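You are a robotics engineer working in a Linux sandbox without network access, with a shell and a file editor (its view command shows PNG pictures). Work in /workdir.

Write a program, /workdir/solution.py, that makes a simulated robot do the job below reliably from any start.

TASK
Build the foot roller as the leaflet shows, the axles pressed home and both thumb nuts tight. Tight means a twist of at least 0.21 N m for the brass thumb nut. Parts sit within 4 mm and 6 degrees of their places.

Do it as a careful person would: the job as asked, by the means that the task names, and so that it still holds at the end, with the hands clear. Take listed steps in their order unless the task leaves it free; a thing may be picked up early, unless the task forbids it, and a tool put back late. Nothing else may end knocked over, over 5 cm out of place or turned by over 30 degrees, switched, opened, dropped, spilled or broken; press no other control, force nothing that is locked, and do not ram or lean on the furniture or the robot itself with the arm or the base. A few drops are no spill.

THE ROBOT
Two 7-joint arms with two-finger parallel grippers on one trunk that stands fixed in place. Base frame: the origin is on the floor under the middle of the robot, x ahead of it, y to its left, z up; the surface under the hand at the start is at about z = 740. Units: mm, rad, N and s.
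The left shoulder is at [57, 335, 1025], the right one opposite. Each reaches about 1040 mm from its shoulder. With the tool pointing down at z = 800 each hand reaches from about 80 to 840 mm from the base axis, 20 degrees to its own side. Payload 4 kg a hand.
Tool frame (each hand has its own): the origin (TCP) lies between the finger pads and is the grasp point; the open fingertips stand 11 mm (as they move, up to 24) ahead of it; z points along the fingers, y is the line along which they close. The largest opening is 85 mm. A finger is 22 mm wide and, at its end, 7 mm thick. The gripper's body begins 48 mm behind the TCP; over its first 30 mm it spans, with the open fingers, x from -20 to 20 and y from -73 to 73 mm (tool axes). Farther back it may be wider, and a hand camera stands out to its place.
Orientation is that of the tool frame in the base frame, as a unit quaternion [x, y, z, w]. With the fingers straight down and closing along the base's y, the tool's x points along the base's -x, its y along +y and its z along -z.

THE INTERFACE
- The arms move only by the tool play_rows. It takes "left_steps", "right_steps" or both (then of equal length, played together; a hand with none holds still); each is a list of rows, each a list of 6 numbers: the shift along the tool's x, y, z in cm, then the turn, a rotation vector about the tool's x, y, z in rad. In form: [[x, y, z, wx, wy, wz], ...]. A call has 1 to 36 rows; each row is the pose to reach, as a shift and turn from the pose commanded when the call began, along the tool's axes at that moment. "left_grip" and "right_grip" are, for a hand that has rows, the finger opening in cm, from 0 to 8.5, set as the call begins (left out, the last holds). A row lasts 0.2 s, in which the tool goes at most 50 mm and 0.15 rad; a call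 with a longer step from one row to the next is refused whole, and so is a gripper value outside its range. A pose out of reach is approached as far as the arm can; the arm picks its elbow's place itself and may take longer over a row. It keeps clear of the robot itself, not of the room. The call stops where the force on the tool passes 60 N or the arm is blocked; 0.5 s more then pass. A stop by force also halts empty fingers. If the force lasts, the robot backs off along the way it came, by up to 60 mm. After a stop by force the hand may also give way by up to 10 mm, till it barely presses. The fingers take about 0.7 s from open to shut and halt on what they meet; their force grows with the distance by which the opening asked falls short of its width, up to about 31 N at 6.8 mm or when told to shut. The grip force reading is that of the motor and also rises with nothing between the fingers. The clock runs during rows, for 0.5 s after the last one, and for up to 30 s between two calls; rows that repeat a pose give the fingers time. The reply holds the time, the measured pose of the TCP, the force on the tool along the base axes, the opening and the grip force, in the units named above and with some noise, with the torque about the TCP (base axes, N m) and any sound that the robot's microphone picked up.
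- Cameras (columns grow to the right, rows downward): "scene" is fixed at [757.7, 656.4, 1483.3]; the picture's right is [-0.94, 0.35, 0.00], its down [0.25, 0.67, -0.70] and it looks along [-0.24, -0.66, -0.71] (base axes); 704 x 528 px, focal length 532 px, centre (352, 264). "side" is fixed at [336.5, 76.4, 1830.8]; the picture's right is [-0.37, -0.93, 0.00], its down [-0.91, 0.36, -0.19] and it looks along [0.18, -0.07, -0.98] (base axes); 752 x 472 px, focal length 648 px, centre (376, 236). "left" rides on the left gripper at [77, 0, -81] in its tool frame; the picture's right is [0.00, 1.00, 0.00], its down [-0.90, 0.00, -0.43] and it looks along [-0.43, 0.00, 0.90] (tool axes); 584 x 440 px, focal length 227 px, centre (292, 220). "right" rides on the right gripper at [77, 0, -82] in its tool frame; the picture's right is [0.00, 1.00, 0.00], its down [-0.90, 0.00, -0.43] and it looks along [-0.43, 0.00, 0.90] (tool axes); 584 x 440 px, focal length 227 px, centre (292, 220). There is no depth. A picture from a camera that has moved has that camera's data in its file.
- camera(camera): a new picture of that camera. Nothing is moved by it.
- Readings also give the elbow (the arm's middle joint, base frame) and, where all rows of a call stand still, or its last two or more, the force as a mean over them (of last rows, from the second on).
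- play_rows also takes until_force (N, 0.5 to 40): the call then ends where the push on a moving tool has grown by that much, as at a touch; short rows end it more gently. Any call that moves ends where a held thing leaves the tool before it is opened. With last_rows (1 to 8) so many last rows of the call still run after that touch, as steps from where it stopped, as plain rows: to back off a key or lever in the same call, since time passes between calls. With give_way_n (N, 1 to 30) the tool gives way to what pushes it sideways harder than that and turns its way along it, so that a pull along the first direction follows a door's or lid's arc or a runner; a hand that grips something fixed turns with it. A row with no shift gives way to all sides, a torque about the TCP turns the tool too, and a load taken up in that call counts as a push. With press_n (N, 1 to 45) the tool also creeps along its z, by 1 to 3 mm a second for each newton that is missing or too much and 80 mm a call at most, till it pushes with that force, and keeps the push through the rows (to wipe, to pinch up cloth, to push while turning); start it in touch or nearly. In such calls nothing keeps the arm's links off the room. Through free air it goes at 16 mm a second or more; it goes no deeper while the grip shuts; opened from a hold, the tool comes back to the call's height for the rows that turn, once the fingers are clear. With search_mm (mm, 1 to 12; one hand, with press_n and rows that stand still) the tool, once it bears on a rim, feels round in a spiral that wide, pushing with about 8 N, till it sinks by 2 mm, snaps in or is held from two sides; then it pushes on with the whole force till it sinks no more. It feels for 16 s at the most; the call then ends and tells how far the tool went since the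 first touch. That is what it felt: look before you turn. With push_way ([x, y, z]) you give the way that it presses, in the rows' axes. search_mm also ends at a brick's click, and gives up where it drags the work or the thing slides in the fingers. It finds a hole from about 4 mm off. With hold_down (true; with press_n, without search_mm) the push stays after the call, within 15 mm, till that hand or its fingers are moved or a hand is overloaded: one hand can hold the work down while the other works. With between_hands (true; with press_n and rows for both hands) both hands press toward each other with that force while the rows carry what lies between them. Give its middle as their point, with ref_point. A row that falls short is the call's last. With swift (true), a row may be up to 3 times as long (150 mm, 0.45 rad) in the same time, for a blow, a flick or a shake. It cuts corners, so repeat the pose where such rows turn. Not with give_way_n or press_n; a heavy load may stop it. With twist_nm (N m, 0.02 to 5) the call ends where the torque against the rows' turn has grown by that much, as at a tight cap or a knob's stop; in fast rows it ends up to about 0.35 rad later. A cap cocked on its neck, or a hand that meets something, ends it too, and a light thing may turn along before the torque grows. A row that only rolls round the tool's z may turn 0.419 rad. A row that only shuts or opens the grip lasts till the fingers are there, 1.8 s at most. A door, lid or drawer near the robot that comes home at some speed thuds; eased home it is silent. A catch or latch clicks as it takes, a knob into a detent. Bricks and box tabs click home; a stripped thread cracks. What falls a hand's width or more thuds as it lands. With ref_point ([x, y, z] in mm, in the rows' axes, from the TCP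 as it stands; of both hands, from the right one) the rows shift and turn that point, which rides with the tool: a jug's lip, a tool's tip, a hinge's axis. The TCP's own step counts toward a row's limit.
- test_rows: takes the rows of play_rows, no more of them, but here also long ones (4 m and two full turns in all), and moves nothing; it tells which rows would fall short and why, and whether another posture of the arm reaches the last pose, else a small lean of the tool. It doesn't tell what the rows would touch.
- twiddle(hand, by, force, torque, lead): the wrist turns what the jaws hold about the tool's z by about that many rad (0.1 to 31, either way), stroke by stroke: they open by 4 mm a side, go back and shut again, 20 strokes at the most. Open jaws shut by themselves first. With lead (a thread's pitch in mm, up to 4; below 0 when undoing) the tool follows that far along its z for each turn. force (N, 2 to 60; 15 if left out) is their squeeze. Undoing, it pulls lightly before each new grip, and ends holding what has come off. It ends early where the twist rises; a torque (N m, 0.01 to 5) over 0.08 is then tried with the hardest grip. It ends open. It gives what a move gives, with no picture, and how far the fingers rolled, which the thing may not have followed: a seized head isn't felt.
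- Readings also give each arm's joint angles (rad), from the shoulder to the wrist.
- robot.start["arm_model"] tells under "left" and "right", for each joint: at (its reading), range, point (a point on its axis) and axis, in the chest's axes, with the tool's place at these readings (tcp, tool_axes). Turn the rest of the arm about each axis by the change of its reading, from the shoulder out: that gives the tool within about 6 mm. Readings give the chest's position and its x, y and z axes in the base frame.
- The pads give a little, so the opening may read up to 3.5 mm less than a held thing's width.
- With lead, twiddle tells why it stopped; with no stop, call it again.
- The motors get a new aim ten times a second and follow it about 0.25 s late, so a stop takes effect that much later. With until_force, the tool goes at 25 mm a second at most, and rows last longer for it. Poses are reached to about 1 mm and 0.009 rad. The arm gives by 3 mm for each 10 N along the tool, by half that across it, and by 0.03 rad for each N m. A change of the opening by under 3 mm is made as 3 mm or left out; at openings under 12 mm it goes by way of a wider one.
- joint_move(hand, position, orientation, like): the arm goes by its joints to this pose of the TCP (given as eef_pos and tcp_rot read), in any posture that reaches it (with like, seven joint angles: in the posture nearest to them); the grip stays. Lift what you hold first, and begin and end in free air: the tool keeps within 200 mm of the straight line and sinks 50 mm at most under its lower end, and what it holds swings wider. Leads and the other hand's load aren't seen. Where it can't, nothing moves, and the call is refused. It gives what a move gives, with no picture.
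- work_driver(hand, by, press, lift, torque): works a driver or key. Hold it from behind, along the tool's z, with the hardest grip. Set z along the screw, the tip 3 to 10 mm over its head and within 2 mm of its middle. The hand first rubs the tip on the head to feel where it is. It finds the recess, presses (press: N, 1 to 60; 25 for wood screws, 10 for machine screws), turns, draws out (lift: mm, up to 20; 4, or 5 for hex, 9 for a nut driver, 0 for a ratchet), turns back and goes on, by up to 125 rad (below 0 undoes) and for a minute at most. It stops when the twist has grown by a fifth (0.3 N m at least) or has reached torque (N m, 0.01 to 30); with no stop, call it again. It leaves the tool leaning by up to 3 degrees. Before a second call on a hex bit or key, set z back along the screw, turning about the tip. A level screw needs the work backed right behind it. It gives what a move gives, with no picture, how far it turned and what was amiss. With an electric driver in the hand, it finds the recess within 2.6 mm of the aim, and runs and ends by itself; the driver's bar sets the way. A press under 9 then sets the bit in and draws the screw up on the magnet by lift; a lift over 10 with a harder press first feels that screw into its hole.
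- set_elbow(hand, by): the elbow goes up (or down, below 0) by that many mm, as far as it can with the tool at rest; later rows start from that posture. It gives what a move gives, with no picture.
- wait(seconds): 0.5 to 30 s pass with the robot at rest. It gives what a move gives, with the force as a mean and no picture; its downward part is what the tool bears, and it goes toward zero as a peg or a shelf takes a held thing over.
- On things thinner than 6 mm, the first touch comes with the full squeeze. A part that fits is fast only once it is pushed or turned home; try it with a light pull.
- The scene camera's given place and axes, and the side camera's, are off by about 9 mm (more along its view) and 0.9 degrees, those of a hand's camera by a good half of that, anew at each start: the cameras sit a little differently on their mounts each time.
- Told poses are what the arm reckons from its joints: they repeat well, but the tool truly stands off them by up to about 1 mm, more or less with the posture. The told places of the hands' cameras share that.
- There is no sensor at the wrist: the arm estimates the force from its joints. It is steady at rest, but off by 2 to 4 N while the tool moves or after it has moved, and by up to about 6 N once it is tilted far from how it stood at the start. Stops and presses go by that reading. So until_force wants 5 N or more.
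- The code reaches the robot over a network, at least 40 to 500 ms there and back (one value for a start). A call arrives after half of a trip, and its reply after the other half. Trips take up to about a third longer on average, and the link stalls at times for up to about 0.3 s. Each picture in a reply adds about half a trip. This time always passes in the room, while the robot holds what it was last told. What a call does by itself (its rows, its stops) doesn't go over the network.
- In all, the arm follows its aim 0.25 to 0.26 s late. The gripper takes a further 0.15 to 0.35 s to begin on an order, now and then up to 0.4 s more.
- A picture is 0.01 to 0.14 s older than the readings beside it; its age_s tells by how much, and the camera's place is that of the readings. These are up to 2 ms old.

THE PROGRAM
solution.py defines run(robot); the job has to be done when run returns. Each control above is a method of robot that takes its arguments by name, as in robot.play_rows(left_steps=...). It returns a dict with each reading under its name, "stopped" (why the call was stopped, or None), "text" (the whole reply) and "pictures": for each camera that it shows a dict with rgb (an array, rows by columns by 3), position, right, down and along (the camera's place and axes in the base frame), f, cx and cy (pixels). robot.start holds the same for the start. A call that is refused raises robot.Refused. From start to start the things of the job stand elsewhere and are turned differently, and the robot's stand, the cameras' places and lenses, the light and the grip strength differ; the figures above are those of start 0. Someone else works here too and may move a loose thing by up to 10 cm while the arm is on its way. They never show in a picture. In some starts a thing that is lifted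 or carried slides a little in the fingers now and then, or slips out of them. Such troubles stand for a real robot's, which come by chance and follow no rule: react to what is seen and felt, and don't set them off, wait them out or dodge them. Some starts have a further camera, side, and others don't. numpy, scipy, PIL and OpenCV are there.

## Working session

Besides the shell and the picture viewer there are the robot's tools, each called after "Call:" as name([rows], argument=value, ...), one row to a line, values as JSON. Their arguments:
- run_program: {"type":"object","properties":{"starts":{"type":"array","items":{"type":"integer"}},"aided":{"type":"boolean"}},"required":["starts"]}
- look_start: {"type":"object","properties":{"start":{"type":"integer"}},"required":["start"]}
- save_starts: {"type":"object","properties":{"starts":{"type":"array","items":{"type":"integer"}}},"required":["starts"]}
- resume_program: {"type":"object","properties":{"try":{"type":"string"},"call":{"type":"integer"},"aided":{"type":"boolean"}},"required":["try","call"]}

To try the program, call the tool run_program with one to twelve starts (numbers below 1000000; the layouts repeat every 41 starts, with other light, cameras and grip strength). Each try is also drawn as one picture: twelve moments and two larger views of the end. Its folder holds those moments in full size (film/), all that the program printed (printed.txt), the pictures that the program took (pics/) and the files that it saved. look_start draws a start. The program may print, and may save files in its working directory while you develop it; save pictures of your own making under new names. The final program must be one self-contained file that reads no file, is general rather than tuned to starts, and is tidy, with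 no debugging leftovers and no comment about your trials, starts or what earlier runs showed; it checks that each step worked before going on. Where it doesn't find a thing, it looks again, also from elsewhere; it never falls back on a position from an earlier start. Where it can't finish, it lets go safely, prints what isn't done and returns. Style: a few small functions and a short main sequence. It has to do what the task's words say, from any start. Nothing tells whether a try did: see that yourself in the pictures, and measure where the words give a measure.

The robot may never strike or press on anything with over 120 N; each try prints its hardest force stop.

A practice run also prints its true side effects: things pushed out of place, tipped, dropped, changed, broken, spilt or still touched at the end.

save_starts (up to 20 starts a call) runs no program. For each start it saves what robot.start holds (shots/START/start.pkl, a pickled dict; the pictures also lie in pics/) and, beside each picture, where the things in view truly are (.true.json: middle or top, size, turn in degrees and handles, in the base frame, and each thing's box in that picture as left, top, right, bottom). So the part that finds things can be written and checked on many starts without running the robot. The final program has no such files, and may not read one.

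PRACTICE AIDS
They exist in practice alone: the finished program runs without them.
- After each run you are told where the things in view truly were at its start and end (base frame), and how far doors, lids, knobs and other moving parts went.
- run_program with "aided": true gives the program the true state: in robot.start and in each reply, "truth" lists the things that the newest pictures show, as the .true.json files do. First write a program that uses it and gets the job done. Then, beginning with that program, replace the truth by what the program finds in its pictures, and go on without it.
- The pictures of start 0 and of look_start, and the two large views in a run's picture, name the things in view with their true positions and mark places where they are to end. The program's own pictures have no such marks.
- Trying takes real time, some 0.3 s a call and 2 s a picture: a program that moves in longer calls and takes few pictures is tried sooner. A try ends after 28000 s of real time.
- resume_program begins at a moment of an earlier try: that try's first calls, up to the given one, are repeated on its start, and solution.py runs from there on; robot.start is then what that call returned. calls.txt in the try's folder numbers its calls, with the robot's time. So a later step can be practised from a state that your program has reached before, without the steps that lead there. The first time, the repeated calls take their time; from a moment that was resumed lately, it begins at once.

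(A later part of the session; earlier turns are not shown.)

```bash
cd /workdir && cat src/f_hand.py src/g_world.py
```

```text
# ---------------------------------------------------------------- the hands

class Hand:
    """One arm with its gripper and camera."""

    def __init__(self, robot, side, readings):
        self.robot, self.side, self.readings = robot, side, readings
        self.mount, self.parked, self.heard = np.zeros(6), False, ""
        self.load = None          # the hold of the part in the fingers
        self.left = None          # the last part, where it left them

    def call(self, control, **arguments):
        reply = getattr(self.robot, control)(**arguments)
        self.readings.update(reply)
        self.heard += str(reply.get("heard") or "")
        return reply

    def read(self, name):
        return np.array(self.readings[f"{self.side}_{name}"], float)

    @property
    def point(self):
        return self.read("eef_pos")

    @property
    def axes(self):
        return Rotation.from_quat(self.read("tcp_rot")).as_matrix()

    @property
    def opening(self):
        return float(self.read("opening"))

    @property
    def pose(self):
        """The heading is unwound by the last joint, which is at zero with the camera away from the shoulder."""
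        axes, roll = self.axes, self.read("joint angles")[6] * (-1 if self.side == "left" else 1)
        rough = bearing(self.side, self.point) + roll
        heading = rough + wrap(np.arctan2(axes[0, 1], -axes[1, 1]) - rough)
        return np.r_[self.point, heading, np.arctan2(axes[2, 0], -axes[2, 2])]

    @property
    def held(self):
        """The load, where it now is."""
        load, (heading, lean) = self.load, self.pose[3:]
        part = Thing(load.kind, np.zeros(3), heading + load.yaw, load.size, (lean - load.lean) * np.cos(load.yaw))
        return replace(part, at=self.point + self.axes @ load.middle - part.middle)

    def body(self):
        """Points on the hand and its load, in the tool frame."""
        if not self.load:
            return gripper_points(50)
        return np.r_[gripper_points(self.load.width), (self.held.points() - self.point) @ self.axes]

    def play(self, rows, grip=None, **options):
        if grip is not None:
            options[f"{self.side}_grip"] = grip / 10
        self.parked = False
        reply = self.call("play_rows", **{f"{self.side}_steps": [list(map(float, row)) for row in rows]}, **options)
        if self.load and (self.opening < 0.5 * min(self.load.size) or "left the tool" in str(reply["stopped"])):
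            self.left, self.load = self.held, None
            raise Trouble(f"the {self.left.kind} slipped out of the {self.side} hand")
        return reply

    def glide(self, poses, step, rest, **options):
        """Goes through these poses in rows of this length. Tells why it was stopped, if so."""
        ahead, most = np.atleast_2d(poses), min(33, int(900 / step))
        while len(ahead):
            now, ahead = np.split(spaced([self.pose, *ahead], step)[1:], [most])
            start, axes = self.point, self.axes
            rows = [[*(axes.T @ (pose[:3] - start) / 10),
                     *Rotation.from_matrix(axes.T @ tool_axes(*pose[3:])).as_rotvec()] for pose in now]
            stopped = self.play(rows + rows[-1:] * (0 if len(ahead) else rest), **options)["stopped"]
            if stopped or np.linalg.norm(self.point - now[-1, :3]) > 25:
                return stopped

    def move(self, poses, step=44.0, rest=1, **options):
        """A move through free air, which has to arrive."""
        goal = np.atleast_2d(poses)[-1]
        for way in (poses, goal, goal):
            stopped = self.glide(way, step, rest, **options)
            miss = np.linalg.norm(self.point - goal[:3])
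            if stopped:
                raise Trouble(f"the {self.side} hand was {stopped}")
            if not (2 if rest else 6) < miss < 25:
                break
        if miss > 6:
            raise Trouble(f"the {self.side} hand does not get to {goal[:3].round()}")

    def feel(self, pose, step=5.0, force=8):
        """A slow move that ends at a touch. Tells whether there was one."""
        return bool(self.glide(pose, step, 1, until_force=force))

    def feel_round(self):
        """Presses down and feels round for the way in."""
        down = [float(part) for part in self.axes.T @ -UP]
        self.play([[0] * 6] * 8, press_n=8, push_way=down, search_mm=5)

    def rise(self, z):
        if z > self.point[2] + 3:
            self.move(at_height(self.pose, z), rest=0)

    def grip(self, opening):
        self.play([[0] * 6], grip=opening)
        return self.opening

    def let_go(self):
        if self.load:
            self.left, self.load = self.held, None
        self.grip(min(self.opening + 12, 85))

    def raise_elbow(self):
        """Keeps the elbow over the line to the wrist, away from the walls and the other arm."""
        aside = unit(bearing(self.side, wrist_of(self.pose)) + np.pi / 2)
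        if abs((self.read("elbow") - SHOULDER[self.side]) @ aside) > 110:
            self.call("set_elbow", hand=self.side, by=200)

    def look(self):
        shot = self.call("camera", camera=self.side)["pictures"][self.side]
        return Picture(shot, self.mount, self.point, self.axes, self.opening)


# ---------------------------------------------------------------- what stands where, and room for a hand

@dataclass
class Stance:
    """How a hand stands to take or leave a part. The part is let go by `fall` above its place."""
    cost: float
    side: str
    hold: Hold
    pose: np.ndarray
    fall: float

    @property
    def heading(self):
        return self.pose[3]


def lifts(points, pieces, margins):
    """How far these points must be raised to pass the pieces, for each margin to the side."""
    needed = np.zeros(len(margins))
    for piece in pieces:
        depths = piece.top + 3 - points[:, 2]
        distance = piece.distance(points[depths > 0])
        needed = np.maximum(needed, [depths[depths > 0][distance < margin].max(initial=0) for margin in margins])
    return needed


@dataclass
class World:
    """What is known to be on the table."""
    things: list = field(default_factory=list)
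    inside: np.ndarray = None     # for each spot of GRID, how far it is inside the table's outline
    shunned: list = field(default_factory=list)  # poses in which something went wrong
    slack: dict = field(default_factory=dict)    # kind and seat of parts that are not yet fast: their turn so far

    def one(self, kind):
        for thing in self.things:
            if thing.kind == kind:
                return thing
        raise Trouble(f"the {kind} is not in sight")

    def pieces(self, kinds=SIZE):
        return [piece for thing in self.things if thing.kind in kinds for piece in thing.pieces()]

    def loose(self, kind):
        return [piece for piece in self.pieces({kind, "holder"}) if piece.kind == kind]

    def others(self, thing):
        return [piece for piece in self.pieces() if piece.kind != thing.kind or np.linalg.norm(piece.at - thing.at) > 8]

    def forget(self, gone):
        self.things = [thing for thing in self.things if thing is not gone]
        for holder in (thing for thing in self.things if thing.kind == "holder"):
            holder.parts = [part for part in holder.parts
                            if part.kind != gone.kind or np.linalg.norm(holder.place(*part.at) - gone.at) > 8]

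    # ---- the frame's seats

    def count(self, kind, seat=None):
        """How many parts of this kind are on the frame, or on one of its seats."""
        return sum(part.kind == kind and seat in (None, round(part.at[0] / PITCH))
                   for thing in self.things if thing.kind == "frame" for part in thing.parts)

    def open_seats(self, kind):
        seats, each = STEPS[kind]
        return [seat for seat in seats if self.count(kind, seat) < each]

    def missing(self, kind):
        seats, each = STEPS[kind]
        return len(seats) * each - self.count(kind) - len(self.loose(kind)) > 0

    def seat(self, kind, seat, z=None):
        """The next part of this kind, as it is to be left on that seat, or there at this height."""
        frame = self.one("frame")
        z = z or {"axle": AXLE_FOOT, "bar": BAR_FOOT, "nut": NUT_FOOT}.get(
            kind, frame.top + self.count(kind, seat) * SIZE[kind][2])
        return Thing(kind, at_height(frame.place(seat * PITCH), z), frame.yaw)

    def fill(self, kind, seat, fast=True):
        self.one("frame").parts.append(Thing(kind, [seat * PITCH, 0, self.seat(kind, seat).at[2] - TABLE]))
        if not fast:
            self.slack[kind, seat] = 0.0

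    def empty(self, kind, seat):
        frame = self.one("frame")
        frame.parts = [part for part in frame.parts if (part.kind, round(part.at[0] / PITCH)) != (kind, seat)]
        del self.slack[kind, seat]

    # ---- reading pictures

    def read_frame(self, pictures, held=(), by_colour=False):
        """Finds the frame's exact place near the known one, by the edges of its board or of the bar on it.
        Tells whether they show it there, or if that is to do, its colour."""
        frame = self.one("frame")
        board = self.seat("bar", 0) if self.count("bar") else replace(frame)
        blockers = [piece for piece in self.pieces() if piece.top > board.top + 1 and piece.kind != "leaflet"]
        if refit(board, pictures, blockers + list(held)):
            frame.at, frame.yaw = at_height(board.at, TABLE), board.yaw
            return True
        return by_colour and cover(board, pictures, blockers + list(held)) > -0.1

    def read_large_things(self, pictures):
        """The table, the leaflet, the boards and the holder. Known ones keep what rides on them."""
        if self.inside is None:
            self.inside, self.things = find_table(pictures), find_leaflet(pictures)
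        self.things = [thing for thing in self.things if thing.kind != "bar"]
        known, blockers = {thing.kind: thing for thing in self.things}, self.pieces({"leaflet"})
        settled = "frame" in known and self.read_frame(nearest(pictures, known["frame"], 3))
        if self.count("bar"):
            found = [] if settled else [Thing("frame", at_height(bar.at, TABLE), bar.yaw)
                                        for bar in find_boards(pictures, ["bar"], blockers, BAR_FOOT)]
        elif settled:
            found = find_boards(pictures, ["bar"], blockers + self.pieces({"frame"}))
        else:
            found = find_boards(pictures, ["frame", "bar"], blockers)
        if "holder" not in known or any(part.kind == "axle" for part in known["holder"].parts):
            votes = table_map(pictures, "grey", [6], blockers + found)
            found += [holder for _, holder in find_all(votes, Thing("holder", np.zeros(3)), 0.35, 1, self.inside > 20)]
        for thing in found:
            old = known.get(thing.kind)
            if old:
                old.at, old.yaw = thing.at, old.yaw + wrap(thing.yaw - old.yaw, np.pi)
                continue
            if thing.kind == "frame":
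                thing.parts = [Thing("post", [seat * PITCH, 0, 0]) for seat in (-2, 2)]
            if thing.kind == "holder":
                thing.parts = [Thing(kind, [seat * SOCKET_PITCH, 0, up]) for seat in (-1, 0, 1)
                               for kind, up in (("socket", 0), ("axle", AXLE_FOOT - TABLE))]
            self.things.append(thing)

    def read_small_things(self, pictures, near=None):
        """Forgets the rollers and nuts in whose place bare table shows, and adds upright ones that are new."""
        for picture in pictures:
            bare = picture.mask("table") * picture.view()
            self.things = [thing for thing in self.things
                           if thing.kind not in BORED or picture.sample(bare, thing.middle + 6 * rays(8)).mean() < 0.8]
        area = (self.inside > 0) & (True if near is None else np.linalg.norm((GRID - near)[..., :2], axis=-1) < 170)
        large, found = self.pieces({"leaflet", "frame", "bar", "holder"}), []
        for kind in BORED:
            votes = table_map(pictures, COLOUR[kind], [2, SIZE[kind][2] / 2, SIZE[kind][2] - 2], large)
            found += find_all(votes, Thing(kind, np.zeros(3)), 0.45, area=area)
        for _, thing in sorted(found, key=lambda pair: -pair[0]):
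            if all(other.distance(thing.at) > 9 for other in self.things):
                if any(fit_bore(thing, picture, around(9), 0.4) for picture in nearest(pictures, thing, 3)):
                    self.things.append(thing)
        for _, thing in found:
            if thing.kind in ROLLERS and thing in self.things:
                if looks_fallen(thing, nearest(pictures, thing, 3), self.others(thing)):
                    self.forget(thing)

    def suspects(self, kind, pictures):
        """Rough places of parts of this kind that are not accounted for, the likeliest first."""
        shape, found = Thing(kind, np.zeros(3), size=on_side(kind) if kind == "axle" else None), []
        for level in [TABLE] + [piece.top for piece in self.pieces({"frame"}) if not piece.is_round]:
            votes = table_map(pictures, COLOUR[kind], [level - TABLE + min(shape.size) / 2], lookalikes(kind, self.pieces()))
            area = self.inside > 5 if level == TABLE else self.one("frame").distance(GRID) < 0
            found += [(score, replace(spot, at=at_height(spot.at, level))) for score, spot in find_all(votes, shape, 0.15, 3, area)]
        return [spot for _, spot in sorted(found, key=lambda pair: -pair[0])]

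    # ---- room for a hand

    def stance(self, side, part, hold, most_fall=0.0, headings=None, beside=None):
        """The best way for this hand to hold the part where it is, and to come and go straight up. The other
        hand is at rest, or at work at the point `beside`. Beyond the table's edges there may be walls."""
        away, best = bearing(side, part.at), None
        if headings is None:
            headings = (away + np.arange(-10, 11) * np.pi / 12 if part.is_round
                        else away + wrap(part.yaw - hold.yaw - away, np.pi) + np.pi * np.arange(-1, 2))
        pieces = [piece for piece in self.others(part) if piece.distance(part.at) < 180 + 260 * abs(hold.lean)]
        idle_hand = at_rest(OTHER[side])[:3] + 23 * unit(0)
        for heading in sorted(headings, key=lambda heading: abs(heading - away)):
            pose = hold.pose(part, heading)
            above, axes = at_height(pose, max(pose[2] + 20, TRAVEL + 27)), tool_axes(*pose[3:])
            tcp, camera, wrist = pose[:3] + np.array([[0, 0, 0], [105, 0, -85], [0, 0, -WRIST_TO_TCP]]) @ axes.T
            cost = hold.cost + 0.06 * abs(heading - away) + max(0, 20 - self.inside[cell_of(camera)]) / 60
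            cost += 2.5 * (span(side, at_height(pose, pose[2] + TRAVEL + 8 - part.at[2])) > LONGEST_SPAN)
            cost += 3 * sum(np.abs((pose - bad) * [1, 1, 1, 50, 150]).max() < 20 for bad in self.shunned)
            if ((best and cost > best.cost) or not all(reaches(side, each) for each in (pose, above, eased(above)))
                    or min(flat(point - idle_hand) for point in (tcp, camera, wrist)) < 155):
                continue
            points = tcp + gripper_points(hold.opening) @ axes.T
            cost += 0 if beside is None else crowding(side, pose, beside)
            if cost == np.inf or (self.inside[cell_of(points[np.hypot(*points.T[:2]) > flat(tcp)])] < 4).any():
                continue
            falls = np.maximum(lifts(points, pieces, (14, 8, 4, 1.5)), TABLE + 0.5 - points[:, 2].min())
            for fall, squeeze in zip(falls, (0, 0.25, 1, 3)):
                total = cost + squeeze + fall / 150
                if fall <= most_fall and (not best or total < best.cost):
                    best = Stance(total, side, hold, pose, fall)
        return best

    def best_stance(self, part, leans=LEANS, sides=SHOULDER, **options):
        """The best stance of one of these hands, at one of these leans, that holds the part by its middle."""
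        stances = [self.stance(side, part, hold_of(part, lean), **options) for side in sides for lean in leans]
        return min(filter(None, stances), key=lambda stance: stance.cost, default=None)

    def can_take(self, part):
        return any(self.stance(side, part, hold) for hold in holds(part) for side in SHOULDER)

    def seatings(self, kind):
        """The best open seat for this kind of part and the stance there, for each side and lean that has one."""
        best, leans = {}, [0.0] if kind in ("bar", "nut") else LEANS
        for seat, side, lean in itertools.product(self.open_seats(kind), SHOULDER, leans):
            place = self.seat(kind, seat)
            place.at[2] -= 7.5 * (kind == "axle")
            stance = self.stance(side, place, hold_of(place, lean), 72 if kind in ROLLERS else 0)
            if stance and ((side, lean) not in best or stance.cost < best[side, lean][1].cost):
                best[side, lean] = seat, stance
        return best

    def pair(self, seat):
        """The stance of a hand that turns the nut on this seat, and of the other one, which holds the frame
        by its other stud. Each is None where there is no room for it."""
        nut, stud = self.seat("nut", seat), self.seat("nut", -seat, NUT_FOOT - 4)
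        pairs = [(turning, self.best_stance(stud, sides=[OTHER[side]], beside=nut.at))
                 for side in SHOULDER if (turning := self.best_stance(nut, [0.0], [side]))]
        return min(pairs, key=lambda pair: sum(stance.cost if stance else 99 for stance in pair), default=(None, None))

    def workable(self, kind, now, later):
        """Whether a hand gets at the frame for this step, and from the bar on so many at once for a nut
        that is on its stud now and for those to come later."""
        nuts = [(seat, now) for _, seat in self.slack] + [(seat, later) for seat in self.open_seats("nut")]
        return ((self.slack or self.seatings(kind))
                and (kind not in ("bar", "nut") or all(all(self.pair(seat)[:hands]) for seat, hands in nuts)))

    def bare(self):
        """The table without its loose parts."""
        return replace(self, things=[thing for thing in self.things if thing.kind not in STEPS])

    def with_frame(self, moved):
        """The table with the frame, and what lies on it, at this other place."""
        frame = self.one("frame")
        return replace(self, things=[
            replace(thing, at=moved.place(*turned(thing.at - frame.at, -frame.yaw)), yaw=thing.yaw + moved.yaw - frame.yaw)
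            if frame.distance(thing.at) < 0 else thing for thing in self.things])

    def frame_move(self, wish):
        """The shortest way to lead the frame by a post, along its length or round its other post, after which
        the table meets the wish: the seat of that post and the frame's places on the way. None if there is none."""
        if wish(self):
            return 0, []
        frame = self.one("frame")
        fixed = self.pieces({"leaflet", "holder"}) + [thing for thing in self.things
                                                      if thing.is_fallen and frame.distance(thing.at) > 0]

        def led(seat, turn, steps):
            yaw, arm = frame.yaw + turn * steps, seat * (PITCH + (0 if turn else 10 * steps))
            return replace(frame, at=frame.place(-seat * PITCH) + arm * unit(yaw), yaw=yaw)

        def room(board):
            points = board.points()
            return np.array([piece.distance(points).min() for piece in fixed] + [self.inside[cell_of(points)].min()])

        least = np.minimum(room(frame) - 2, 8)
        ways = list(itertools.product((-2, 2), [0.0] if self.count("bar") else (0.0, 0.09, -0.09)))
        for steps in range(1, 14):
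            ways = [way for way in ways if all(room(led(*way, steps + 0.7)) > least)]
            for seat, turn in ways:
                if all(wish(self.with_frame(led(seat, turn, steps + more))) for more in (0, 0.7)):
                    return seat, [led(seat, turn, step + 0.7) for step in range(steps + 1)]

    def free_spots(self, part):
        """The part on free spots of the table, those near it and near the frame first."""
        spots, pieces = GRID[::8, ::8][self.inside[::8, ::8] > 70] + TABLE * UP, self.pieces()
        for piece in pieces:
            spots = spots[piece.distance(spots) > 30 + part.size[1] / 2]
        frame = self.one("frame")
        for spot in sorted(spots, key=lambda spot: flat(spot - part.at) + flat(spot - frame.at)):
            for turn in [0.0] if part.is_round else np.array([0, 1, -1, 2]) * np.pi / 4:
                place = Thing(part.kind, spot, part.yaw + turn, part.size)
                line = np.linspace(place.place(-part.size[0] / 2), place.place(part.size[0] / 2), 12)
                if part.is_round or (min(self.inside[cell_of(end)] for end in line[[0, -1]]) > 25 and
                                     all(piece.distance(line).min() > 25 + part.size[1] / 2 for piece in pieces)):
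                    yield place

    def spot(self, side, hold, part, suits=lambda place: True):
        """The first free spot that suits a part in this hold, upright if the hand can tip it so, and the stance there."""
        for way in filter(None, (hold.stood_up(), hold)):
            for place in self.free_spots(replace(part, size=way.size)):
                stance = self.stance(side, place, way, 14 if way.kind == "nut" and way.lean > 0.8 else 0)
                if stance and suits(place):
                    return place, stance

    def shoves(self, part):
        """Level shifts that bring the part into the open and within reach, the best first."""
        body, others, found = part.points(), self.others(part), []

        def room(shift):
            return min(piece.distance(body + shift).min() for piece in others)

        def worth(shift):
            far = min(flat(part.at + shift - shoulder) for shoulder in SHOULDER.values())
            return min(room(shift), 70) + min(self.inside[cell_of(part.at + shift)], 90) - max(far, 620) - flat(shift) / 8

        least = min(room(0 * UP) - 3, 4)
        for way in turned(rays(16), part.yaw):
            for length in range(20, 181, 20):
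                if room(length * way) < least or self.inside[cell_of(part.at + length * way)] < 45:
                    break
                found += [length * way] * (length > 20)
        return sorted(found, key=worth, reverse=True)

    def pushing(self, side, part, shift):
        """The stance of a shut hand behind the part from which it can push it by this shift."""
        back = next(part.at - shift * gap / flat(shift) for gap in itertools.count(20, 2)
                    if part.distance(part.at - shift * gap / flat(shift)) > 18)
        spots = [Thing("post", at_height(back + shift * share, TABLE)) for share in np.linspace(0, 1, 7)]
        cleared = replace(self, things=[thing for thing in self.things if thing is not part])
        for lean, turn in itertools.product(LEANS, (0, 1, -1, 2, -2, 3, -3, 4, -4, 5, -5, 6, -6)):
            tip = Hold("post", SIZE["post"], lean, 0, 0.0, 0.0, 0.0, 0.0, 0.0)
            tip.middle = [0, 0, fingertip(0)] + (SIZE["post"][2] / 2 - 2 - 11 * abs(np.sin(lean))) * tool_axes(0, lean)[2]
            heading = [bearing(side, part.at) + turn * np.pi / 8]
            stance = self.stance(side, spots[0], tip, headings=heading)
            if stance and all(cleared.stance(side, spot, tip, headings=heading) for spot in spots[1:]):
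                return stance

    def passing_height(self, body, pose, loaded):
        """The height of the pose, raised till the body is well clear of everything under it."""
        floor, gap = (CARRY, 17) if loaded else (TRAVEL, 9)
        points = pose[:3] + body @ tool_axes(*pose[3:]).T
        raised = max(0, floor - points[:, 2].min())
        pieces = [piece for piece in self.pieces() if piece.distance(pose[:3]) < 190 + 260 * abs(pose[4])]
        return pose[2] + raised + lifts(points + (raised - gap) * UP, pieces, [22])[0]

    def way(self, hand, goal):
        """Poses from over the hand's to over the goal: straight, or by a place nearer to the shoulder if that
        stays lower or better within reach. A load is carried no higher than it has to be."""
        start, body, ways = hand.pose, hand.body(), []
        ends = np.array([start, eased(start), eased(goal), goal]) * [1, 1, not hand.load, 1, 1]
        middle = outward(hand.side, 480, bearing(hand.side, ends.mean(0)), ends[:, 2].mean(), 0)
        turns = [middle + [0, 0, 0, end[3] - bearing(hand.side, end), 0] for end in (start, goal)]
        for detour, line in ((0, ends), (25, np.insert(ends, 2, turns, axis=0))):
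            poses = spaced(line, 18)
            needed = np.array([self.passing_height(body, pose, hand.load) for pose in poses])
            needed = np.max([needed, np.r_[start[2], needed[:-1]], np.r_[needed[1:], goal[2]]], axis=0)
            poses[:, 2] = np.minimum(np.maximum.accumulate(needed), np.maximum.accumulate(needed[::-1])[::-1])
            strained = sum(span(hand.side, pose) > LONGEST_SPAN + 6 for pose in poses)
            ways.append((needed.max() + detour + 100 * strained, poses))
            if ways[0][0] < max(start[2], goal[2], TRAVEL + 27) + 25:
                break
        return min(ways, key=lambda way: way[0])[1]
```

```bash
cd /workdir && sed -n 1,270p src/h_job.py
```

```text
# ---------------------------------------------------------------- getting about and looking

class Scout:
    """The two hands as they move over the table and look at it."""

    def __init__(self, robot):
        readings = dict(robot.start)
        self.hands, self.world = [Hand(robot, side, readings) for side in SHOULDER], World()

    def go(self, hand, pose, **options):
        """Straight up, over everything on the table, and straight down to the pose."""
        way = self.world.way(hand, pose)
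        hand.rise(way[0, 2])
        hand.move(way[1:], **options)
        if way[-1, 2] > pose[2] + 0.5:
            hand.move(pose, **options)
        hand.raise_elbow()

    def park(self, hand):
        if not hand.parked:
            self.go(hand, at_rest(hand.side), rest=0)
            hand.parked = True

    def travel(self, hand, pose, **options):
        for other in self.hands:
            if other is not hand:
                self.park(other)
        self.go(hand, pose, **options)

    def look_from(self, hand, pose, **options):
        """A picture by the empty hand from this pose, or from as much higher as it has to be."""
        self.travel(hand, at_height(pose, self.world.passing_height(hand.body(), pose, False)), grip=85, **options)
        return hand.look()

    def overlook(self, hand, shift):
        """Four pictures of the hand's side of the table."""
        side = np.sign(SHOULDER[hand.side][1])
        return [self.look_from(hand, outward(hand.side, radius - 100 * shift, side * (angle - 0.3 * shift), 1045, lean))
                for radius, angle, lean in ((330, 0.0, 0.12), (570, 0.0, 0.26), (600, -0.5, 0.26), (430, -0.66, 0.09))]

    def inspect(self, spot):
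        """Three close pictures of a place."""
        hand = min(self.hands, key=lambda hand: flat(spot - SHOULDER[hand.side]))
        radius, angle = flat(spot - SHOULDER[hand.side]), bearing(hand.side, spot)
        inner, pictures = GRID[self.world.inside > 90], []
        for aside, back in ((-130, 20), (0, 160), (130, 20)):
            wish = outward(hand.side, np.clip(radius - back, 310, 700 - back), angle + aside / radius, 0, 0)[:3]
            point = inner[np.linalg.norm(inner - wish, axis=1).argmin()]
            pose = np.r_[at_height(point, max(950, spot[2] + 130)), bearing(hand.side, point), 0.3]
            pictures.append(self.look_from(hand, pose))
        return pictures

    def calibrate(self, hand, overview):
        """Finds how the camera truly sits on the hand, from turning it over the nearest board."""
        boards = [thing for thing in self.world.things if thing.kind in ("frame", "bar")]
        if not boards:
            raise Trouble("no board is in sight")
        board = min(boards, key=lambda board: flat(board.at - SHOULDER[hand.side]) + 80 * (board.kind == "frame"))
        radius, angle = np.clip(flat(board.at - SHOULDER[hand.side]), 340, 620), bearing(hand.side, board.at)
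        pictures = [self.look_from(hand, outward(hand.side, radius - back, angle, 945, lean) + [0, 0, 0, turn, 0], rest=2)
                    for turn, lean, back in ((-2.3, 0, 0), (0, 0, 0), (0, 0.4, 80), (2.3, 0, 0))]
        blockers = [piece for piece in self.world.pieces({"frame", "holder"}) if piece.is_round]
        for reaches in ((16, 10, 6, 3, 2, 2), (30, 22, 16, 10, 6, 3, 2, 2), (8, 8, 6, 4, 3, 2, 2)):
            hand.mount[:], trial = 0, replace(board)
            fit(trial, overview + pictures, blockers, reaches, hand.mount)
            matched, seen = fit(trial, pictures, blockers, [2])
            if matched > max(150, 0.8 * seen):
                return pictures
        hand.mount[:] = 0
        raise Trouble(f"the {hand.side} camera's pictures do not agree")

    def survey(self, shift):
        """Looks the whole table over, calibrating the cameras the first time."""
        world = self.world
        views = {hand: self.overlook(hand, shift) for hand in sorted(self.hands, key=lambda hand: hand.parked)}
        pictures = sum(views.values(), [])
        world.things = [thing for thing in world.things if not (thing.kind in BORED or thing.is_fallen)]
        world.read_large_things(pictures)
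        raw = [hand for hand in reversed(views) if not hand.mount.any()]
        for hand in raw:
            pictures += self.calibrate(hand, views[hand])
        if raw:
            world.read_large_things(pictures)
        world.read_small_things(pictures)
        for bar in world.loose("bar"):
            if not refit(bar, nearest(pictures, bar, 3), world.others(bar)):
                world.forget(bar)
        for kind in filter(world.missing, STEPS):
            self.search(kind, pictures)

    def search(self, kind, pictures):
        """Looks for a missing part on its seat, then wherever its colour shows, then in a hole."""
        world = self.world

        def under_hand(place):
            return any(hand.left and hand.left.kind == kind and flat(hand.left.at - place.at) < 40 for hand in self.hands)

        for seat in world.open_seats(kind):
            place = world.seat(kind, seat)
            if kind != "axle" and under_hand(place):
                if cover(place, pictures + self.inspect(place.at), world.pieces()) > 0.55:
                    world.fill(kind, seat, fast=kind != "nut")
        for rough in world.suspects(kind, pictures):
            if world.missing(kind):
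                close = self.inspect(rough.at)
                world.read_small_things(close, rough.at)
                if world.missing(kind) and (part := fit_stray(rough, close, world.pieces())):
                    world.things.append(part)
        for hand in self.hands:
            if kind == "axle" and world.missing(kind) and hand.left:
                holes = [socket.at for socket in world.pieces({"holder"}) if socket.kind == "socket"]
                holes += [world.seat(kind, seat).at for seat in world.open_seats(kind)]
                guess = Thing(kind, at_height(min(holes, key=lambda hole: flat(hole - hand.left.at)), AXLE_FOOT))
                if under_hand(guess) and all(flat(axle.at - guess.at) > 8 for axle in world.loose(kind)):
                    world.things.append(guess)
                    hand.left = None

    def sight(self, picture, part):
        """The loose part, exactly where this picture shows it."""
        world, found = self.world, True
        if part.is_fallen:
            known = world.others(part)
            seen = fit_shape(part, evidence(part, [picture], known))[1]
            part.at, part.yaw, found = seen.at, seen.yaw, cover(seen, [picture], known) > 0.3
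        elif part.kind in BORED:
            found = fit_bore(part, picture, around(9))
        elif part.kind == "bar":
            found = refit(part, [picture], world.others(part))
        elif part not in world.things:
            rods = [piece for piece in world.pieces() if piece.is_round]
            if not refit(world.one("holder"), [picture], rods):
                raise Trouble("the holder is not where it was")
        if not found:
            world.forget(part)
            world.read_small_things([picture], part.at)
            raise Moved(f"the {part.kind} is not where it was")
        return min(world.loose(part.kind), key=lambda other: flat(other.at - part.at))

    def sight_frame(self, pictures, held=()):
        if not self.world.read_frame(pictures, held, by_colour=True):
            raise Trouble("the frame is not where it was")

    def sight_load(self, hand, picture, carried=False):
        """Measures where the part sits in the fingers: sideways, or once it is carried how far it has slid down.
        Tells how far aside of its expected place it is."""
        part, expected = hand.held, hand.held
        if part.kind == "axle":
            return 0.0
        if part.kind == "bar" and carried:
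            matched, seen = fit(part, [picture], reaches=[2])
            return flat(part.at - expected.at) if matched > 0.55 * seen else np.inf
        shifts = np.arange(-18, 1, 0.4)[:, None] * UP if carried else around(6)
        if not (fit_bore(part, picture, shifts) if part.kind in BORED else refit(part, [picture], [])):
            return np.inf
        hand.load = replace(hand.load, middle=hand.axes.T @ (part.middle - hand.point), yaw=part.yaw - hand.pose[3])
        return flat(part.at - expected.at)


# ---------------------------------------------------------------- taking, leaving and fastening parts

class Fitter(Scout):
    """The two hands as they handle the parts."""

    trying = None                 # the stance in use
    unsure = True                 # whether the table has to be surveyed

    def use(self, stance):
        """The hand for this stance."""
        self.trying = stance
        return next(hand for hand in self.hands if hand.side == stance.side)

    def pick(self, part, stance):
        """Comes down in two steps, looking again after each, and grips the part.
        Tells whether it is held as planned."""
        hand, hold, heading = self.use(stance), stance.hold, stance.heading
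        self.travel(hand, at_height(stance.pose, max(TRAVEL + 27, part.top + 35)), grip=hold.opening)
        picture = hand.look()
        self.world.read_small_things([picture], part.at)
        part = self.sight(picture, part)
        if not self.world.stance(hand.side, part, hold, headings=[heading]):
            raise Moved(f"there is no room beside the {part.kind}")
        if part.top + 60 < hand.point[2]:
            hand.move(at_height(hold.pose(part, heading), part.top + 35))
            part = self.sight(hand.look(), part)
        else:
            hand.move(at_height(hold.pose(part, heading), hand.point[2]))
        goal = hold.pose(part, heading)
        if hand.feel(goal) and hand.point[2] > goal[2] + 3:
            raise Trouble(f"the fingers met something beside the {part.kind}")
        gripped = min(part.size[:2]) - 6 < hand.grip(0) < hold.width + 3
        self.world.forget(part)
        if not gripped:
            hand.left = part
            hand.grip(hold.opening)
            raise Trouble(f"the fingers did not shut on the {part.kind}")
        hand.load = replace(hold, middle=hand.axes.T @ (part.middle - hand.point) * [1, 0, 1])
        self.unsure |= bool(hold.yaw or part.pitch)
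        return not part.is_fallen and self.sight_load(hand, hand.look()) < 4

    def put_down(self, place, stance):
        hand = self.use(stance)
        hand.load = stance.hold
        self.travel(hand, hand.load.pose(place, stance.heading, CARRY), rest=0)
        if not hand.feel(hand.load.pose(place, stance.heading, TABLE + stance.fall + 12)):
            hand.feel(hand.load.pose(place, stance.heading, TABLE - 12), step=1.2, force=6)
        self.world.things.append(replace(place, at=at_height(hand.held.at, TABLE)))
        hand.let_go()
        if place.kind == "bar" and place.is_lying:  # on its edge: a finger tips it over
            hand.move(at_height(hand.pose, hand.point[2] + 28), rest=4, grip=85)
            hand.feel(hand.pose + np.r_[55 * hand.axes[:, 1], 0, 0])

    def set_aside(self, hand, suits=lambda place: True):
        """Leaves the load on a free spot, if possible one that suits."""
        spot = self.world.spot(hand.side, hand.load, hand.held, suits) or self.world.spot(hand.side, hand.load, hand.held)
        if not spot:
            raise Trouble(f"there is no free spot for the {hand.load.kind}")
        self.put_down(*spot)

    def shove(self, parts):
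        """Pushes one of the parts, which no hand can take where they are, into the open."""
        for part in parts:
            for shift, side in itertools.product(self.world.shoves(part), SHOULDER):
                if stance := self.world.pushing(side, part, shift):
                    hand, self.unsure = self.use(stance), True
                    self.travel(hand, at_height(stance.pose, TRAVEL + 27), grip=0)
                    if not hand.feel(stance.pose):
                        hand.feel(stance.pose + np.r_[shift * (1 + 8 / flat(shift)), 0, 0], force=12)
                        hand.move(hand.pose - np.r_[shift * 5 / flat(shift), 0, 0])
                    self.world.forget(part)
                    return
        raise Trouble("no such part is within reach" if parts else "no such part is in sight")

    def lower_onto(self, hand, place, heading, rim, bottom, slack):
        """Lowers the load past the rim that it has to enter, feeling round for the way in where it rests.
        Tells whether it came within the slack of the bottom."""
        touched = any(hand.feel(hand.load.pose(place, heading, z), step=2) for z in (rim + 5, rim - 4))
        for _ in range(3):
            if touched and hand.held.at[2] < rim - 35:
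                break
            if touched or hand.held.at[2] > rim - 2.2:
                hand.feel_round()
            here = replace(place, at=hand.held.at)
            touched = hand.feel(hand.load.pose(here, heading, bottom), step=5 if here.at[2] > bottom + 15 else 2)
            if hand.held.at[2] < bottom + slack:
                return True
        return False

    def mount(self, seat, stance):
        """Brings the load to its seat on the frame, leaves it there and looks whether it sits."""
        hand, world, kind, heading = self.use(stance), self.world, stance.hold.kind, stance.heading
        rim = POST_TOP if abs(seat) == 2 or kind == "bar" else AXLE_FOOT + SIZE["axle"][2]
        rim = world.one("frame").top if kind == "axle" else rim
        self.travel(hand, hand.load.pose(world.seat(kind, seat), heading, rim + 20))
        picture = hand.look()
        if kind != "bar":
            self.sight_frame([picture], [hand.held])
        if self.sight_load(hand, picture, carried=True) > 1.2 and kind not in ROLLERS:
            raise Trouble(f"the {kind} has shifted in the fingers")
        place, hand.heard = world.seat(kind, seat), ""
        hand.move(hand.load.pose(place, heading, rim + 18), rest=0)
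        bottom = place.at[2] + {"axle": -3, "bar": -3, "nut": -2}.get(kind, max(stance.fall, 2))
        entered = self.lower_onto(hand, place, heading, rim, bottom, 5.5 if kind in ("bar", "nut") else 11)
        if kind == "axle" and "snap" not in hand.heard:
            hand.feel(at_height(hand.pose, hand.point[2] - 14), step=1, force=40)
        snapped = kind == "axle" and "snap" in hand.heard
        if kind in ROLLERS and not entered and abs(hand.held.at[2] - place.top) < 6:
            world.fill(kind, seat)
            raise Trouble(f"the {kind} rests on one that was not counted")
        if not (entered or snapped) or (kind == "nut" and self.sight_load(hand, hand.look()) > 2):
            raise Trouble(f"the {kind} does not go onto its seat")
```

```bash
cd /workdir && sed -n 270,520p src/h_job.py; cat src/z_main.py; cat dev/inject.py dev/hooks.py dev/mk.sh dev/t24.py
```

```text
            raise Trouble(f"the {kind} does not go onto its seat")
        hand.let_go()
        if kind in BORED:
            hand.rise(TRAVEL + 50)
            picture = hand.look()
            if not (fit_bore(place, picture, around(3), 0.4) if kind == "nut" else cover(place, [picture], world.pieces()) > -0.3):
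                raise Trouble(f"the {kind} does not show on its seat")
        world.fill(kind, seat, fast=snapped or kind not in ("axle", "nut"))

    def approach(self, stance, seat, opening):
        """Brings a hand over this seat and looks where the frame is. Returns the hand and its corrected pose."""
        if not stance:
            raise Trouble("no hand gets at the frame")
        hand, frame = self.use(stance), self.world.one("frame")
        expected = frame.place(seat * PITCH)
        self.sight_frame([self.look_from(hand, at_height(stance.pose, TRAVEL + 40))])
        pose = stance.pose + np.r_[frame.place(seat * PITCH) - expected, 0, 0]
        hand.move(at_height(pose, TRAVEL + 30), rest=4, grip=opening)
        return hand, pose

    def press_home(self, seat):
        """Presses an axle with the shut fingertips, till it snaps or bears 40 N at its right height."""
        hand, pose = self.approach(self.world.best_stance(self.world.seat("axle", seat)), seat, 0)
        axle, hand.heard = self.world.seat("axle", seat), ""
        tip = tool_axes(*pose[3:]) @ [0, 0, fingertip(0)]
        pose[:3] = at_height(axle.at, axle.top + 3.3 * abs(np.tan(pose[4]))) - tip
        hand.move(at_height(pose, pose[2] + 14))
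        bore = hand.feel(at_height(pose, pose[2] - 8), step=1, force=40)
        if "snap" not in hand.heard and not (bore and hand.point[2] < pose[2] + 1):
            if not bore:
                self.world.empty("axle", seat)
            raise Trouble("an axle does not go home")

    def hold_frame(self, hand, pose):
        if hand.feel(pose) or hand.grip(0) < 2:
            hand.let_go()
            raise Trouble("the fingers did not get hold of the frame")

    def lead_frame(self, seat, places):
        """Slides the frame through these places by a post: at its top roller, or over the bar at its stud."""
        world, frame = self.world, self.world.one("frame")
        handle = world.seat("nut", seat, NUT_FOOT - 4) if world.count("bar") else world.seat("pale", seat, BAR_FOOT - 55)
        hand, pose = self.approach(world.best_stance(handle), seat, handle.size[0] + 14)
        self.hold_frame(hand, pose)
        stuck = hand.feel([pose + np.r_[place.place(seat * PITCH) - frame.place(seat * PITCH), 0, 0] for place in places], force=15)
        frame.at, frame.yaw, self.unsure = places[-1].at, places[-1].yaw, True
        hand.let_go()
        if stuck:
            raise Trouble("the frame does not slide")

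    def turn_nut(self, hand, seat, by, **options):
        """Turns the nut between the open fingers. Tells why it stopped, if so."""
        reply = hand.call("twiddle", hand=hand.side, by=by, lead=THREAD * np.sign(by), **options)
        self.world.slack["nut", seat] += reply.get("fingers rolled") or 0.0
        if hand.opening < SIZE["nut"][0] + 4:
            self.world.empty("nut", seat)
            hand.load = hold_of(self.world.seat("nut", seat), 0.0)
            if by > 0:
                hand.let_go()
            raise Trouble("a nut is off its stud")
        return reply["stopped"] or ""

    def tighten(self, seat):
        """Starts a nut on its thread, then runs it down and tightens it while the other hand holds the frame.
        A nut that jams early or never takes the thread is undone again."""
        turning, holding = self.world.pair(seat)
        hand, pose = self.approach(turning, seat, SIZE["nut"][0] + 12)
        if hand.feel(pose):
            raise Trouble("the fingers met something beside the nut")
        turns, helper, stopped, hand.heard = self.world.slack, holding and self.use(holding), "", ""
        if turns["nut", seat] < RUN_DOWN / 4:
            self.turn_nut(hand, seat, RUN_DOWN / 4)
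        try:
            if helper:
                for pose in (sidestep(helper.side, holding.pose), at_height(holding.pose, TRAVEL + 27)):
                    self.go(helper, pose, grip=holding.hold.opening)
                self.hold_frame(helper, holding.pose)
            for _ in range(5):
                if not stopped and turns["nut", seat] < 1.5 * RUN_DOWN:
                    stopped = self.turn_nut(hand, seat, 31, torque=TORQUE if helper else LEAST_TORQUE)
        finally:
            if helper:
                helper.let_go()
                self.go(helper, sidestep(helper.side, helper.pose), rest=0)
                self.park(helper)
        slip = re.search(r"([\d.]+) N m", stopped)
        torque = TORQUE if "torque asked" in stopped else float(slip[1]) if slip else 0.0
        if not stopped or (torque and turns["nut", seat] < 0.6 * RUN_DOWN):
            self.turn_nut(hand, seat, -31)
            raise Trouble("a nut does not run down its thread")
        if torque < LEAST_TORQUE or "crack" in hand.heard:
            raise Trouble(f"a nut does not get tight: {stopped}")


# ---------------------------------------------------------------- choosing what to do next

class Job(Fitter):
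    """The steps of the job. Each does one thing toward its end and tells whether that is reached."""

    def choose(self, parts, onward):
        """The part that is easiest to bring on, with the stance to take it. None if none can be taken."""
        def later_cost(side, part, hold):
            if part.is_fallen:
                in_the_way = self.world.one("frame").distance(part.points()).min() < 5
                return (6 if hold.stood_up() else 12) - 30 * in_the_way
            if (side, hold.lean) in onward and not hold.along:
                return onward[side, hold.lean][1].cost
            return 8 if part.kind == "axle" else 4

        options = [(later_cost(hand.side, part, hold) + 0.3 * hand.parked, hand.side, part, hold)
                   for part in parts for hold in holds(part) for hand in self.hands]
        least, best = np.inf, None
        for cost, side, part, hold in sorted(options, key=lambda option: option[0] + option[3].cost):
            stance = self.world.stance(side, part, hold) if cost + hold.cost < least else None
            if stance and cost + stance.cost < least:
                least, best = cost + stance.cost, (part, stance)
        return best

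    def clear_away(self, parts, suits):
        """Moves the first of the parts that can be brought to a spot that suits. Tells whether there was one."""
        for part, stance in filter(None, (self.choose([part], {}) for part in parts)):
            if self.world.spot(stance.side, stance.hold, part, suits):
                self.pick(part, stance)
                self.set_aside(self.use(stance), suits)
                return True
        return False

    def make_room(self, places=()):
        """Moves the loose parts that would be hemmed in by the built frame, or are in its way to these places."""
        frame = places[-1] if places else self.world.one("frame")

        def free(part):
            built = Thing("frame", frame.at, frame.yaw, (260, 52, 146) if part.kind == "nut" else (224, 36, 146))
            later = World(self.world.pieces({"leaflet", "holder"}) + [built], self.world.inside)
            return (all(place.distance(part.points()).min() > 25 for place in places) and
                    (later.can_take(part) if part.kind != "bar" or part.is_fallen else later.best_stance(part, [0.0])))

        return not self.clear_away([thing for thing in self.world.things if thing.kind in STEPS and not free(thing)], free)

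    def move_frame(self, seat, places):
        if self.make_room(places):
            self.lead_frame(seat, places)

    def unhem(self, kind):
        """Makes room round a part of this kind: moves the frame or a loose neighbour, or else pushes the part."""
        def freed(world):
            return [part for part in world.loose(kind) if world.bare().can_take(part)]

        move = self.world.frame_move(freed)
        if move and move[1]:
            return self.move_frame(*move)
        for part in freed(self.world):
            def gap(thing):
                return thing.distance(part.points()).min()

            near = [thing for thing in self.world.things if thing.kind in STEPS and thing is not part and gap(thing) < 70]
            if self.clear_away(sorted(near, key=gap), lambda place: gap(place) > 90):
                return
        self.shove(self.world.loose(kind))

    def bring_on(self, kind):
        """Takes a part to its seat, or else to a spot from which it is easier to bring on."""
        onward = self.world.seatings(kind)
        choice = self.choose(self.world.loose(kind), onward)
        if not choice:
            return self.unhem(kind)
        part, stance = choice
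        hand, seating = self.use(stance), None if stance.hold.along else onward.get((stance.side, stance.hold.lean))
        if seating and kind == "bar":
            across = np.r_[70 * unit(seating[1].heading + np.pi / 2), 0, 0]
            over = at_height(seating[1].pose, TRAVEL + 27)
            self.sight_frame([self.look_from(hand, pose) for pose in (over + across, over, over - across)
                              if reaches(hand.side, pose)])

        def suits(place):
            return any(self.world.stance(side, place, way) for way in holds(place) for side in SHOULDER
                       if way.cost < 1.2 and (way.stood_up() if place.is_lying
                                              else not way.along and (side, way.lean) in onward))

        if self.pick(part, stance) and seating:
            self.mount(*seating)
        else:
            self.set_aside(hand, suits)

    def fit_parts(self, kind):
        """Fits the parts of one of the leaflet's steps and makes each fast, with the frame where the hands get at it."""
        world = self.world
        if not (world.open_seats(kind) or world.slack):
            return True
        moves = (world.frame_move(lambda then: then.workable(kind, *hands)) for hands in ((2, 2), (2, 1), (2, 0), (1, 0)))
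        if not (move := next(filter(None, moves), None)):
            raise Trouble("the frame is out of reach")
        if move[1]:
            self.move_frame(*move)
        elif world.slack:
            job = next(iter(world.slack))
            (self.tighten if job[0] == "nut" else self.press_home)(job[1])
            del world.slack[job]
        else:
            self.bring_on(kind)
        return not (world.open_seats(kind) or world.slack)

    def persist(self, step, *arguments):
        """Repeats a step till its end is reached. After a trouble the hands are emptied and look again."""
        troubles = 0
        for _ in range(30):
            try:
                self.trying = None
                for hand in self.hands:
                    if hand.load:
                        self.set_aside(hand)
                if self.unsure:
                    self.survey(troubles % 3 / 2)
                    self.unsure = False
                if step(*arguments):
                    return
            except (Trouble, self.hands[0].robot.Refused) as trouble:
                print(f"Trouble: {trouble}.")
                self.world.shunned += [self.trying.pose] if self.trying else []
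                self.unsure |= not isinstance(trouble, Moved) or any(map(self.world.missing, STEPS))
                troubles += 1
                if troubles > 9:
                    break
        raise Trouble("too many attempts")

    def withdraw(self):
        """Lowers whatever is still held till it rests, lets go and takes the hands away."""
        for hand in self.hands:
            try:
                if hand.load:
                    hand.feel(at_height(hand.pose, hand.point[2] + TABLE - hand.held.at[2]))
                    hand.let_go()
                self.park(hand)
            except (Trouble, hand.robot.Refused) as trouble:
                print(f"Trouble: {trouble}.")

    def undone(self):
        return ([f"{kind} on seat {seat} is missing" for kind in STEPS for seat in self.world.open_seats(kind)]
                + [f"{kind} on seat {seat} is not fast" for kind, seat in self.world.slack])


def run(robot):
    job = Job(robot)
    try:
        for hand in job.hands:
            hand.rise(1050)
        job.persist(job.make_room)
        for kind in STEPS:
            job.persist(job.fit_parts, kind)
        print("The foot roller is built.")
    except Trouble as trouble:
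        print(f"Stopped after {trouble}. Not done: {'; '.join(job.undone())}.")
    job.withdraw()

# ======== practice only: lets go of some parts on the way, to exercise the recovery
ODDS=dict(axle=.5,pale=.25,dark=.25,red=.3,bar=.5,nut=.5); CHECK_NUT=True
_st={}; _play=Hand.play
def _play2(self,rows,grip=None,**o):
    import inspect
    if 'rng' not in _st:
        _st['rng']=np.random.default_rng(int(np.asarray(self.robot.start['pictures']['scene']['rgb']).sum()))
        _st['at']={k:(_st['rng'].integers(len(STEPS[k][0])*STEPS[k][1]) if _st['rng'].random()<v else -1) for k,v in ODDS.items()}
    fs=[f.function for f in inspect.stack(0)[1:8]]
    if self.load and fs[:5]==['glide','move','go','travel','mount'] and flat(self.axes@np.array(rows[-1][:3]))>5:
        k=self.load.kind; _st['at'][k]-=1
        if _st['at'][k]==-1:
            n=_st['rng'].integers(1,len(rows)-1); w=self.opening
            _play(self,rows[:n]); print('PRACTICE DROP',k,self.held.at.round())
            step=np.array(rows[1])-rows[0]; step[2]=min(step[2],0); step[3:]=0
            load,left=self.load,self.held; self.load=None
            _play(self,[step*.02,step*.1,step*.4,step*.7],grip=w+8); self.left=left
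            raise Trouble(f"the {k} slipped out of the {self.side} hand")
    return _play(self,rows,grip,**o)
Hand.play=_play2
_tighten=Job.tighten
def _tighten2(self,seat):
    _tighten(self,seat)
    if CHECK_NUT and len(self.slack)==1:
        hand=[h for h in self.hands if not h.parked][0]
        r=hand.call("twiddle",hand=hand.side,by=-.6,lead=-1.0,torque=.22); print('UNDO',r['stopped'],r.get('fingers rolled'),r.get('strokes'))
Job.tighten=_tighten2

# ======== development hooks (not part of the final program)
import pickle as _pickle, time as _time
_REC=[]; _look=Hand.look; _call=Hand.call; _N=[0]
def _look2(self):
    p=_look(self); s=self.readings['pictures'][self.side]
    import inspect
    _REC.append(dict(shot={k:v for k,v in s.items() if k!='rgb'},side=self.side,mount=self.mount.copy(),tcp=p.tcp,axes=p.axes,opening=p.opening,call=_N[0],
        tag='/'.join(f.function for f in inspect.stack(0)[1:5]),truth=self.readings.get('truth'),clock=self.readings['clock']))
    p.index=len(_REC)-1
    return p
_LOG=[]
def _call2(self,control,**a):
    import inspect
    r=_call(self,control,**a); _N[0]+=1
    if control!='camera':
        s=self.side; ex={k:v for k,v in r.items() if not (k.startswith('stopped in') or k.startswith(('left_','right_','chest','left joints','right joints')) or k in('text','pictures','truth','clock')) and v}
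        _LOG.append(f"{_N[0]} t{r.get('clock')} {s[0]} {'/'.join(f.function for f in inspect.stack(0)[1:8] if f.function not in('play','call','move','run','_run','<module>','glide','persist','fit_parts','bring_on','_run_code'))} { {k:v for k,v in a.items() if 'steps' not in k and k!='hand'} } p{r.get(s+'_eef_pos')} h{self.pose[3]:.3f} l{self.pose[4]:.3f} F{r.get(s+'_contact_force')} T{r.get(s+'_wrist_torque')} o{r.get(s+'_opening')} g{r.get(s+'_finger_force')} {ex}")
    else: _LOG.append(f"{_N[0]} look #{len(_REC)}")
    return r
Hand.look=_look2; Hand.call=_call2
import builtins as _b
def print(*a):
    _LOG[-1]+='  ## '+' '.join(map(str,a)); _b.print(f'[{_N[0]}]',*a)
_run=run
def run(robot):
    try: _run(robot)
    finally:
        _pickle.dump(_REC,open('rec.pkl','wb')); open('log.txt','w').write('\n'.join(_LOG))
#!/bin/bash
# mk.sh [main file]  -> solution.py with dev hooks
cat /workdir/src/*.py "$@" /workdir/dev/hooks.py > /workdir/solution.py && python3 -m py_compile /workdir/solution.py && echo ok
"""t24.py RUN[:first pic] ... : replays the survey at/after that picture offline"""
import sys; sys.path.insert(0,'/workdir/dev')
from off import *
def desc(t): return f"{t.kind}{t.middle.round().astype(int)}y{np.degrees(wrap(t.yaw,np.pi)):.0f}{'L'*t.is_lying}"+(f"p{t.pitch:.2f}" if t.pitch else '')
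def replay(run,firsts,quiet=False):
  P,m=load(run,True); G=groups(P); S=[g for g in G if len(g)==8]
  for first in firsts:
    w=World(); w.read_large_things(S[0]); g=next(g for g in S if g[0].index>=first)
    if first:
        T=true_things(g); fr=[t for t in T if t.kind=='frame'][0]; f=w.one('frame'); f.at,f.yaw=fr.at,f.yaw+wrap(fr.yaw-f.yaw,np.pi)
        for t in T:
            for s in STEPS.get(t.kind,[[]])[0]:
                if flat(t.at-f.place(s*PITCH))<5 and t.raw['tilt']%180<10: w.fill(t.kind,s)
        h=w.one('holder'); h.parts=[q for q in h.parts if q.kind!='axle' or any(t.kind=='axle' and flat(t.at-h.place(*q.at))<8 for t in T)]
    w.read_large_things(g); w.read_small_things(g); out=[]
    for bar in w.loose('bar'):
        b=replace(bar); mm=fit(b,nearest(g,bar,3),w.others(bar),(4,2,2)); out.append(f'bar{mm[0]/mm[1]:.2f}')
        if not refit(bar,nearest(g,bar,3),w.others(bar)): w.forget(bar)
    for kind in filter(w.missing,STEPS):
        out.append(f'MISS {kind}:')
        for r in w.suspects(kind,g):
            if not w.missing(kind): break
            c=[q for q in G if len(q)==3 and q[0].index>g[0].index and flat((q[0].tcp+q[2].tcp)/2-r.at)<90]
            close=c[0] if c else nearest(g,r,3); w.read_small_things(close,r.at)
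            part=w.missing(kind) and fit_stray(r,close,w.pieces()); out.append(f"{r.at.astype(int)}{'c' if c else ''}->{part and desc(part)}")
            if part: w.things.append(part); out.append(f'take={w.can_take(part)}')
    odd=[f"{t.kind}{t.raw['centre']}t{t.raw['tilt']}" for t in true_things(g) if 3<t.raw['tilt']<177]
    if not quiet: print(run[4:],first,*out,*odd and ['TRUE']+odd,flush=True)
  return w,g,G
if __name__=='__main__':
  for a in sys.argv[1:]:
    run,*f=a.split(':'); replay(run,list(map(int,f)) or [0])
```

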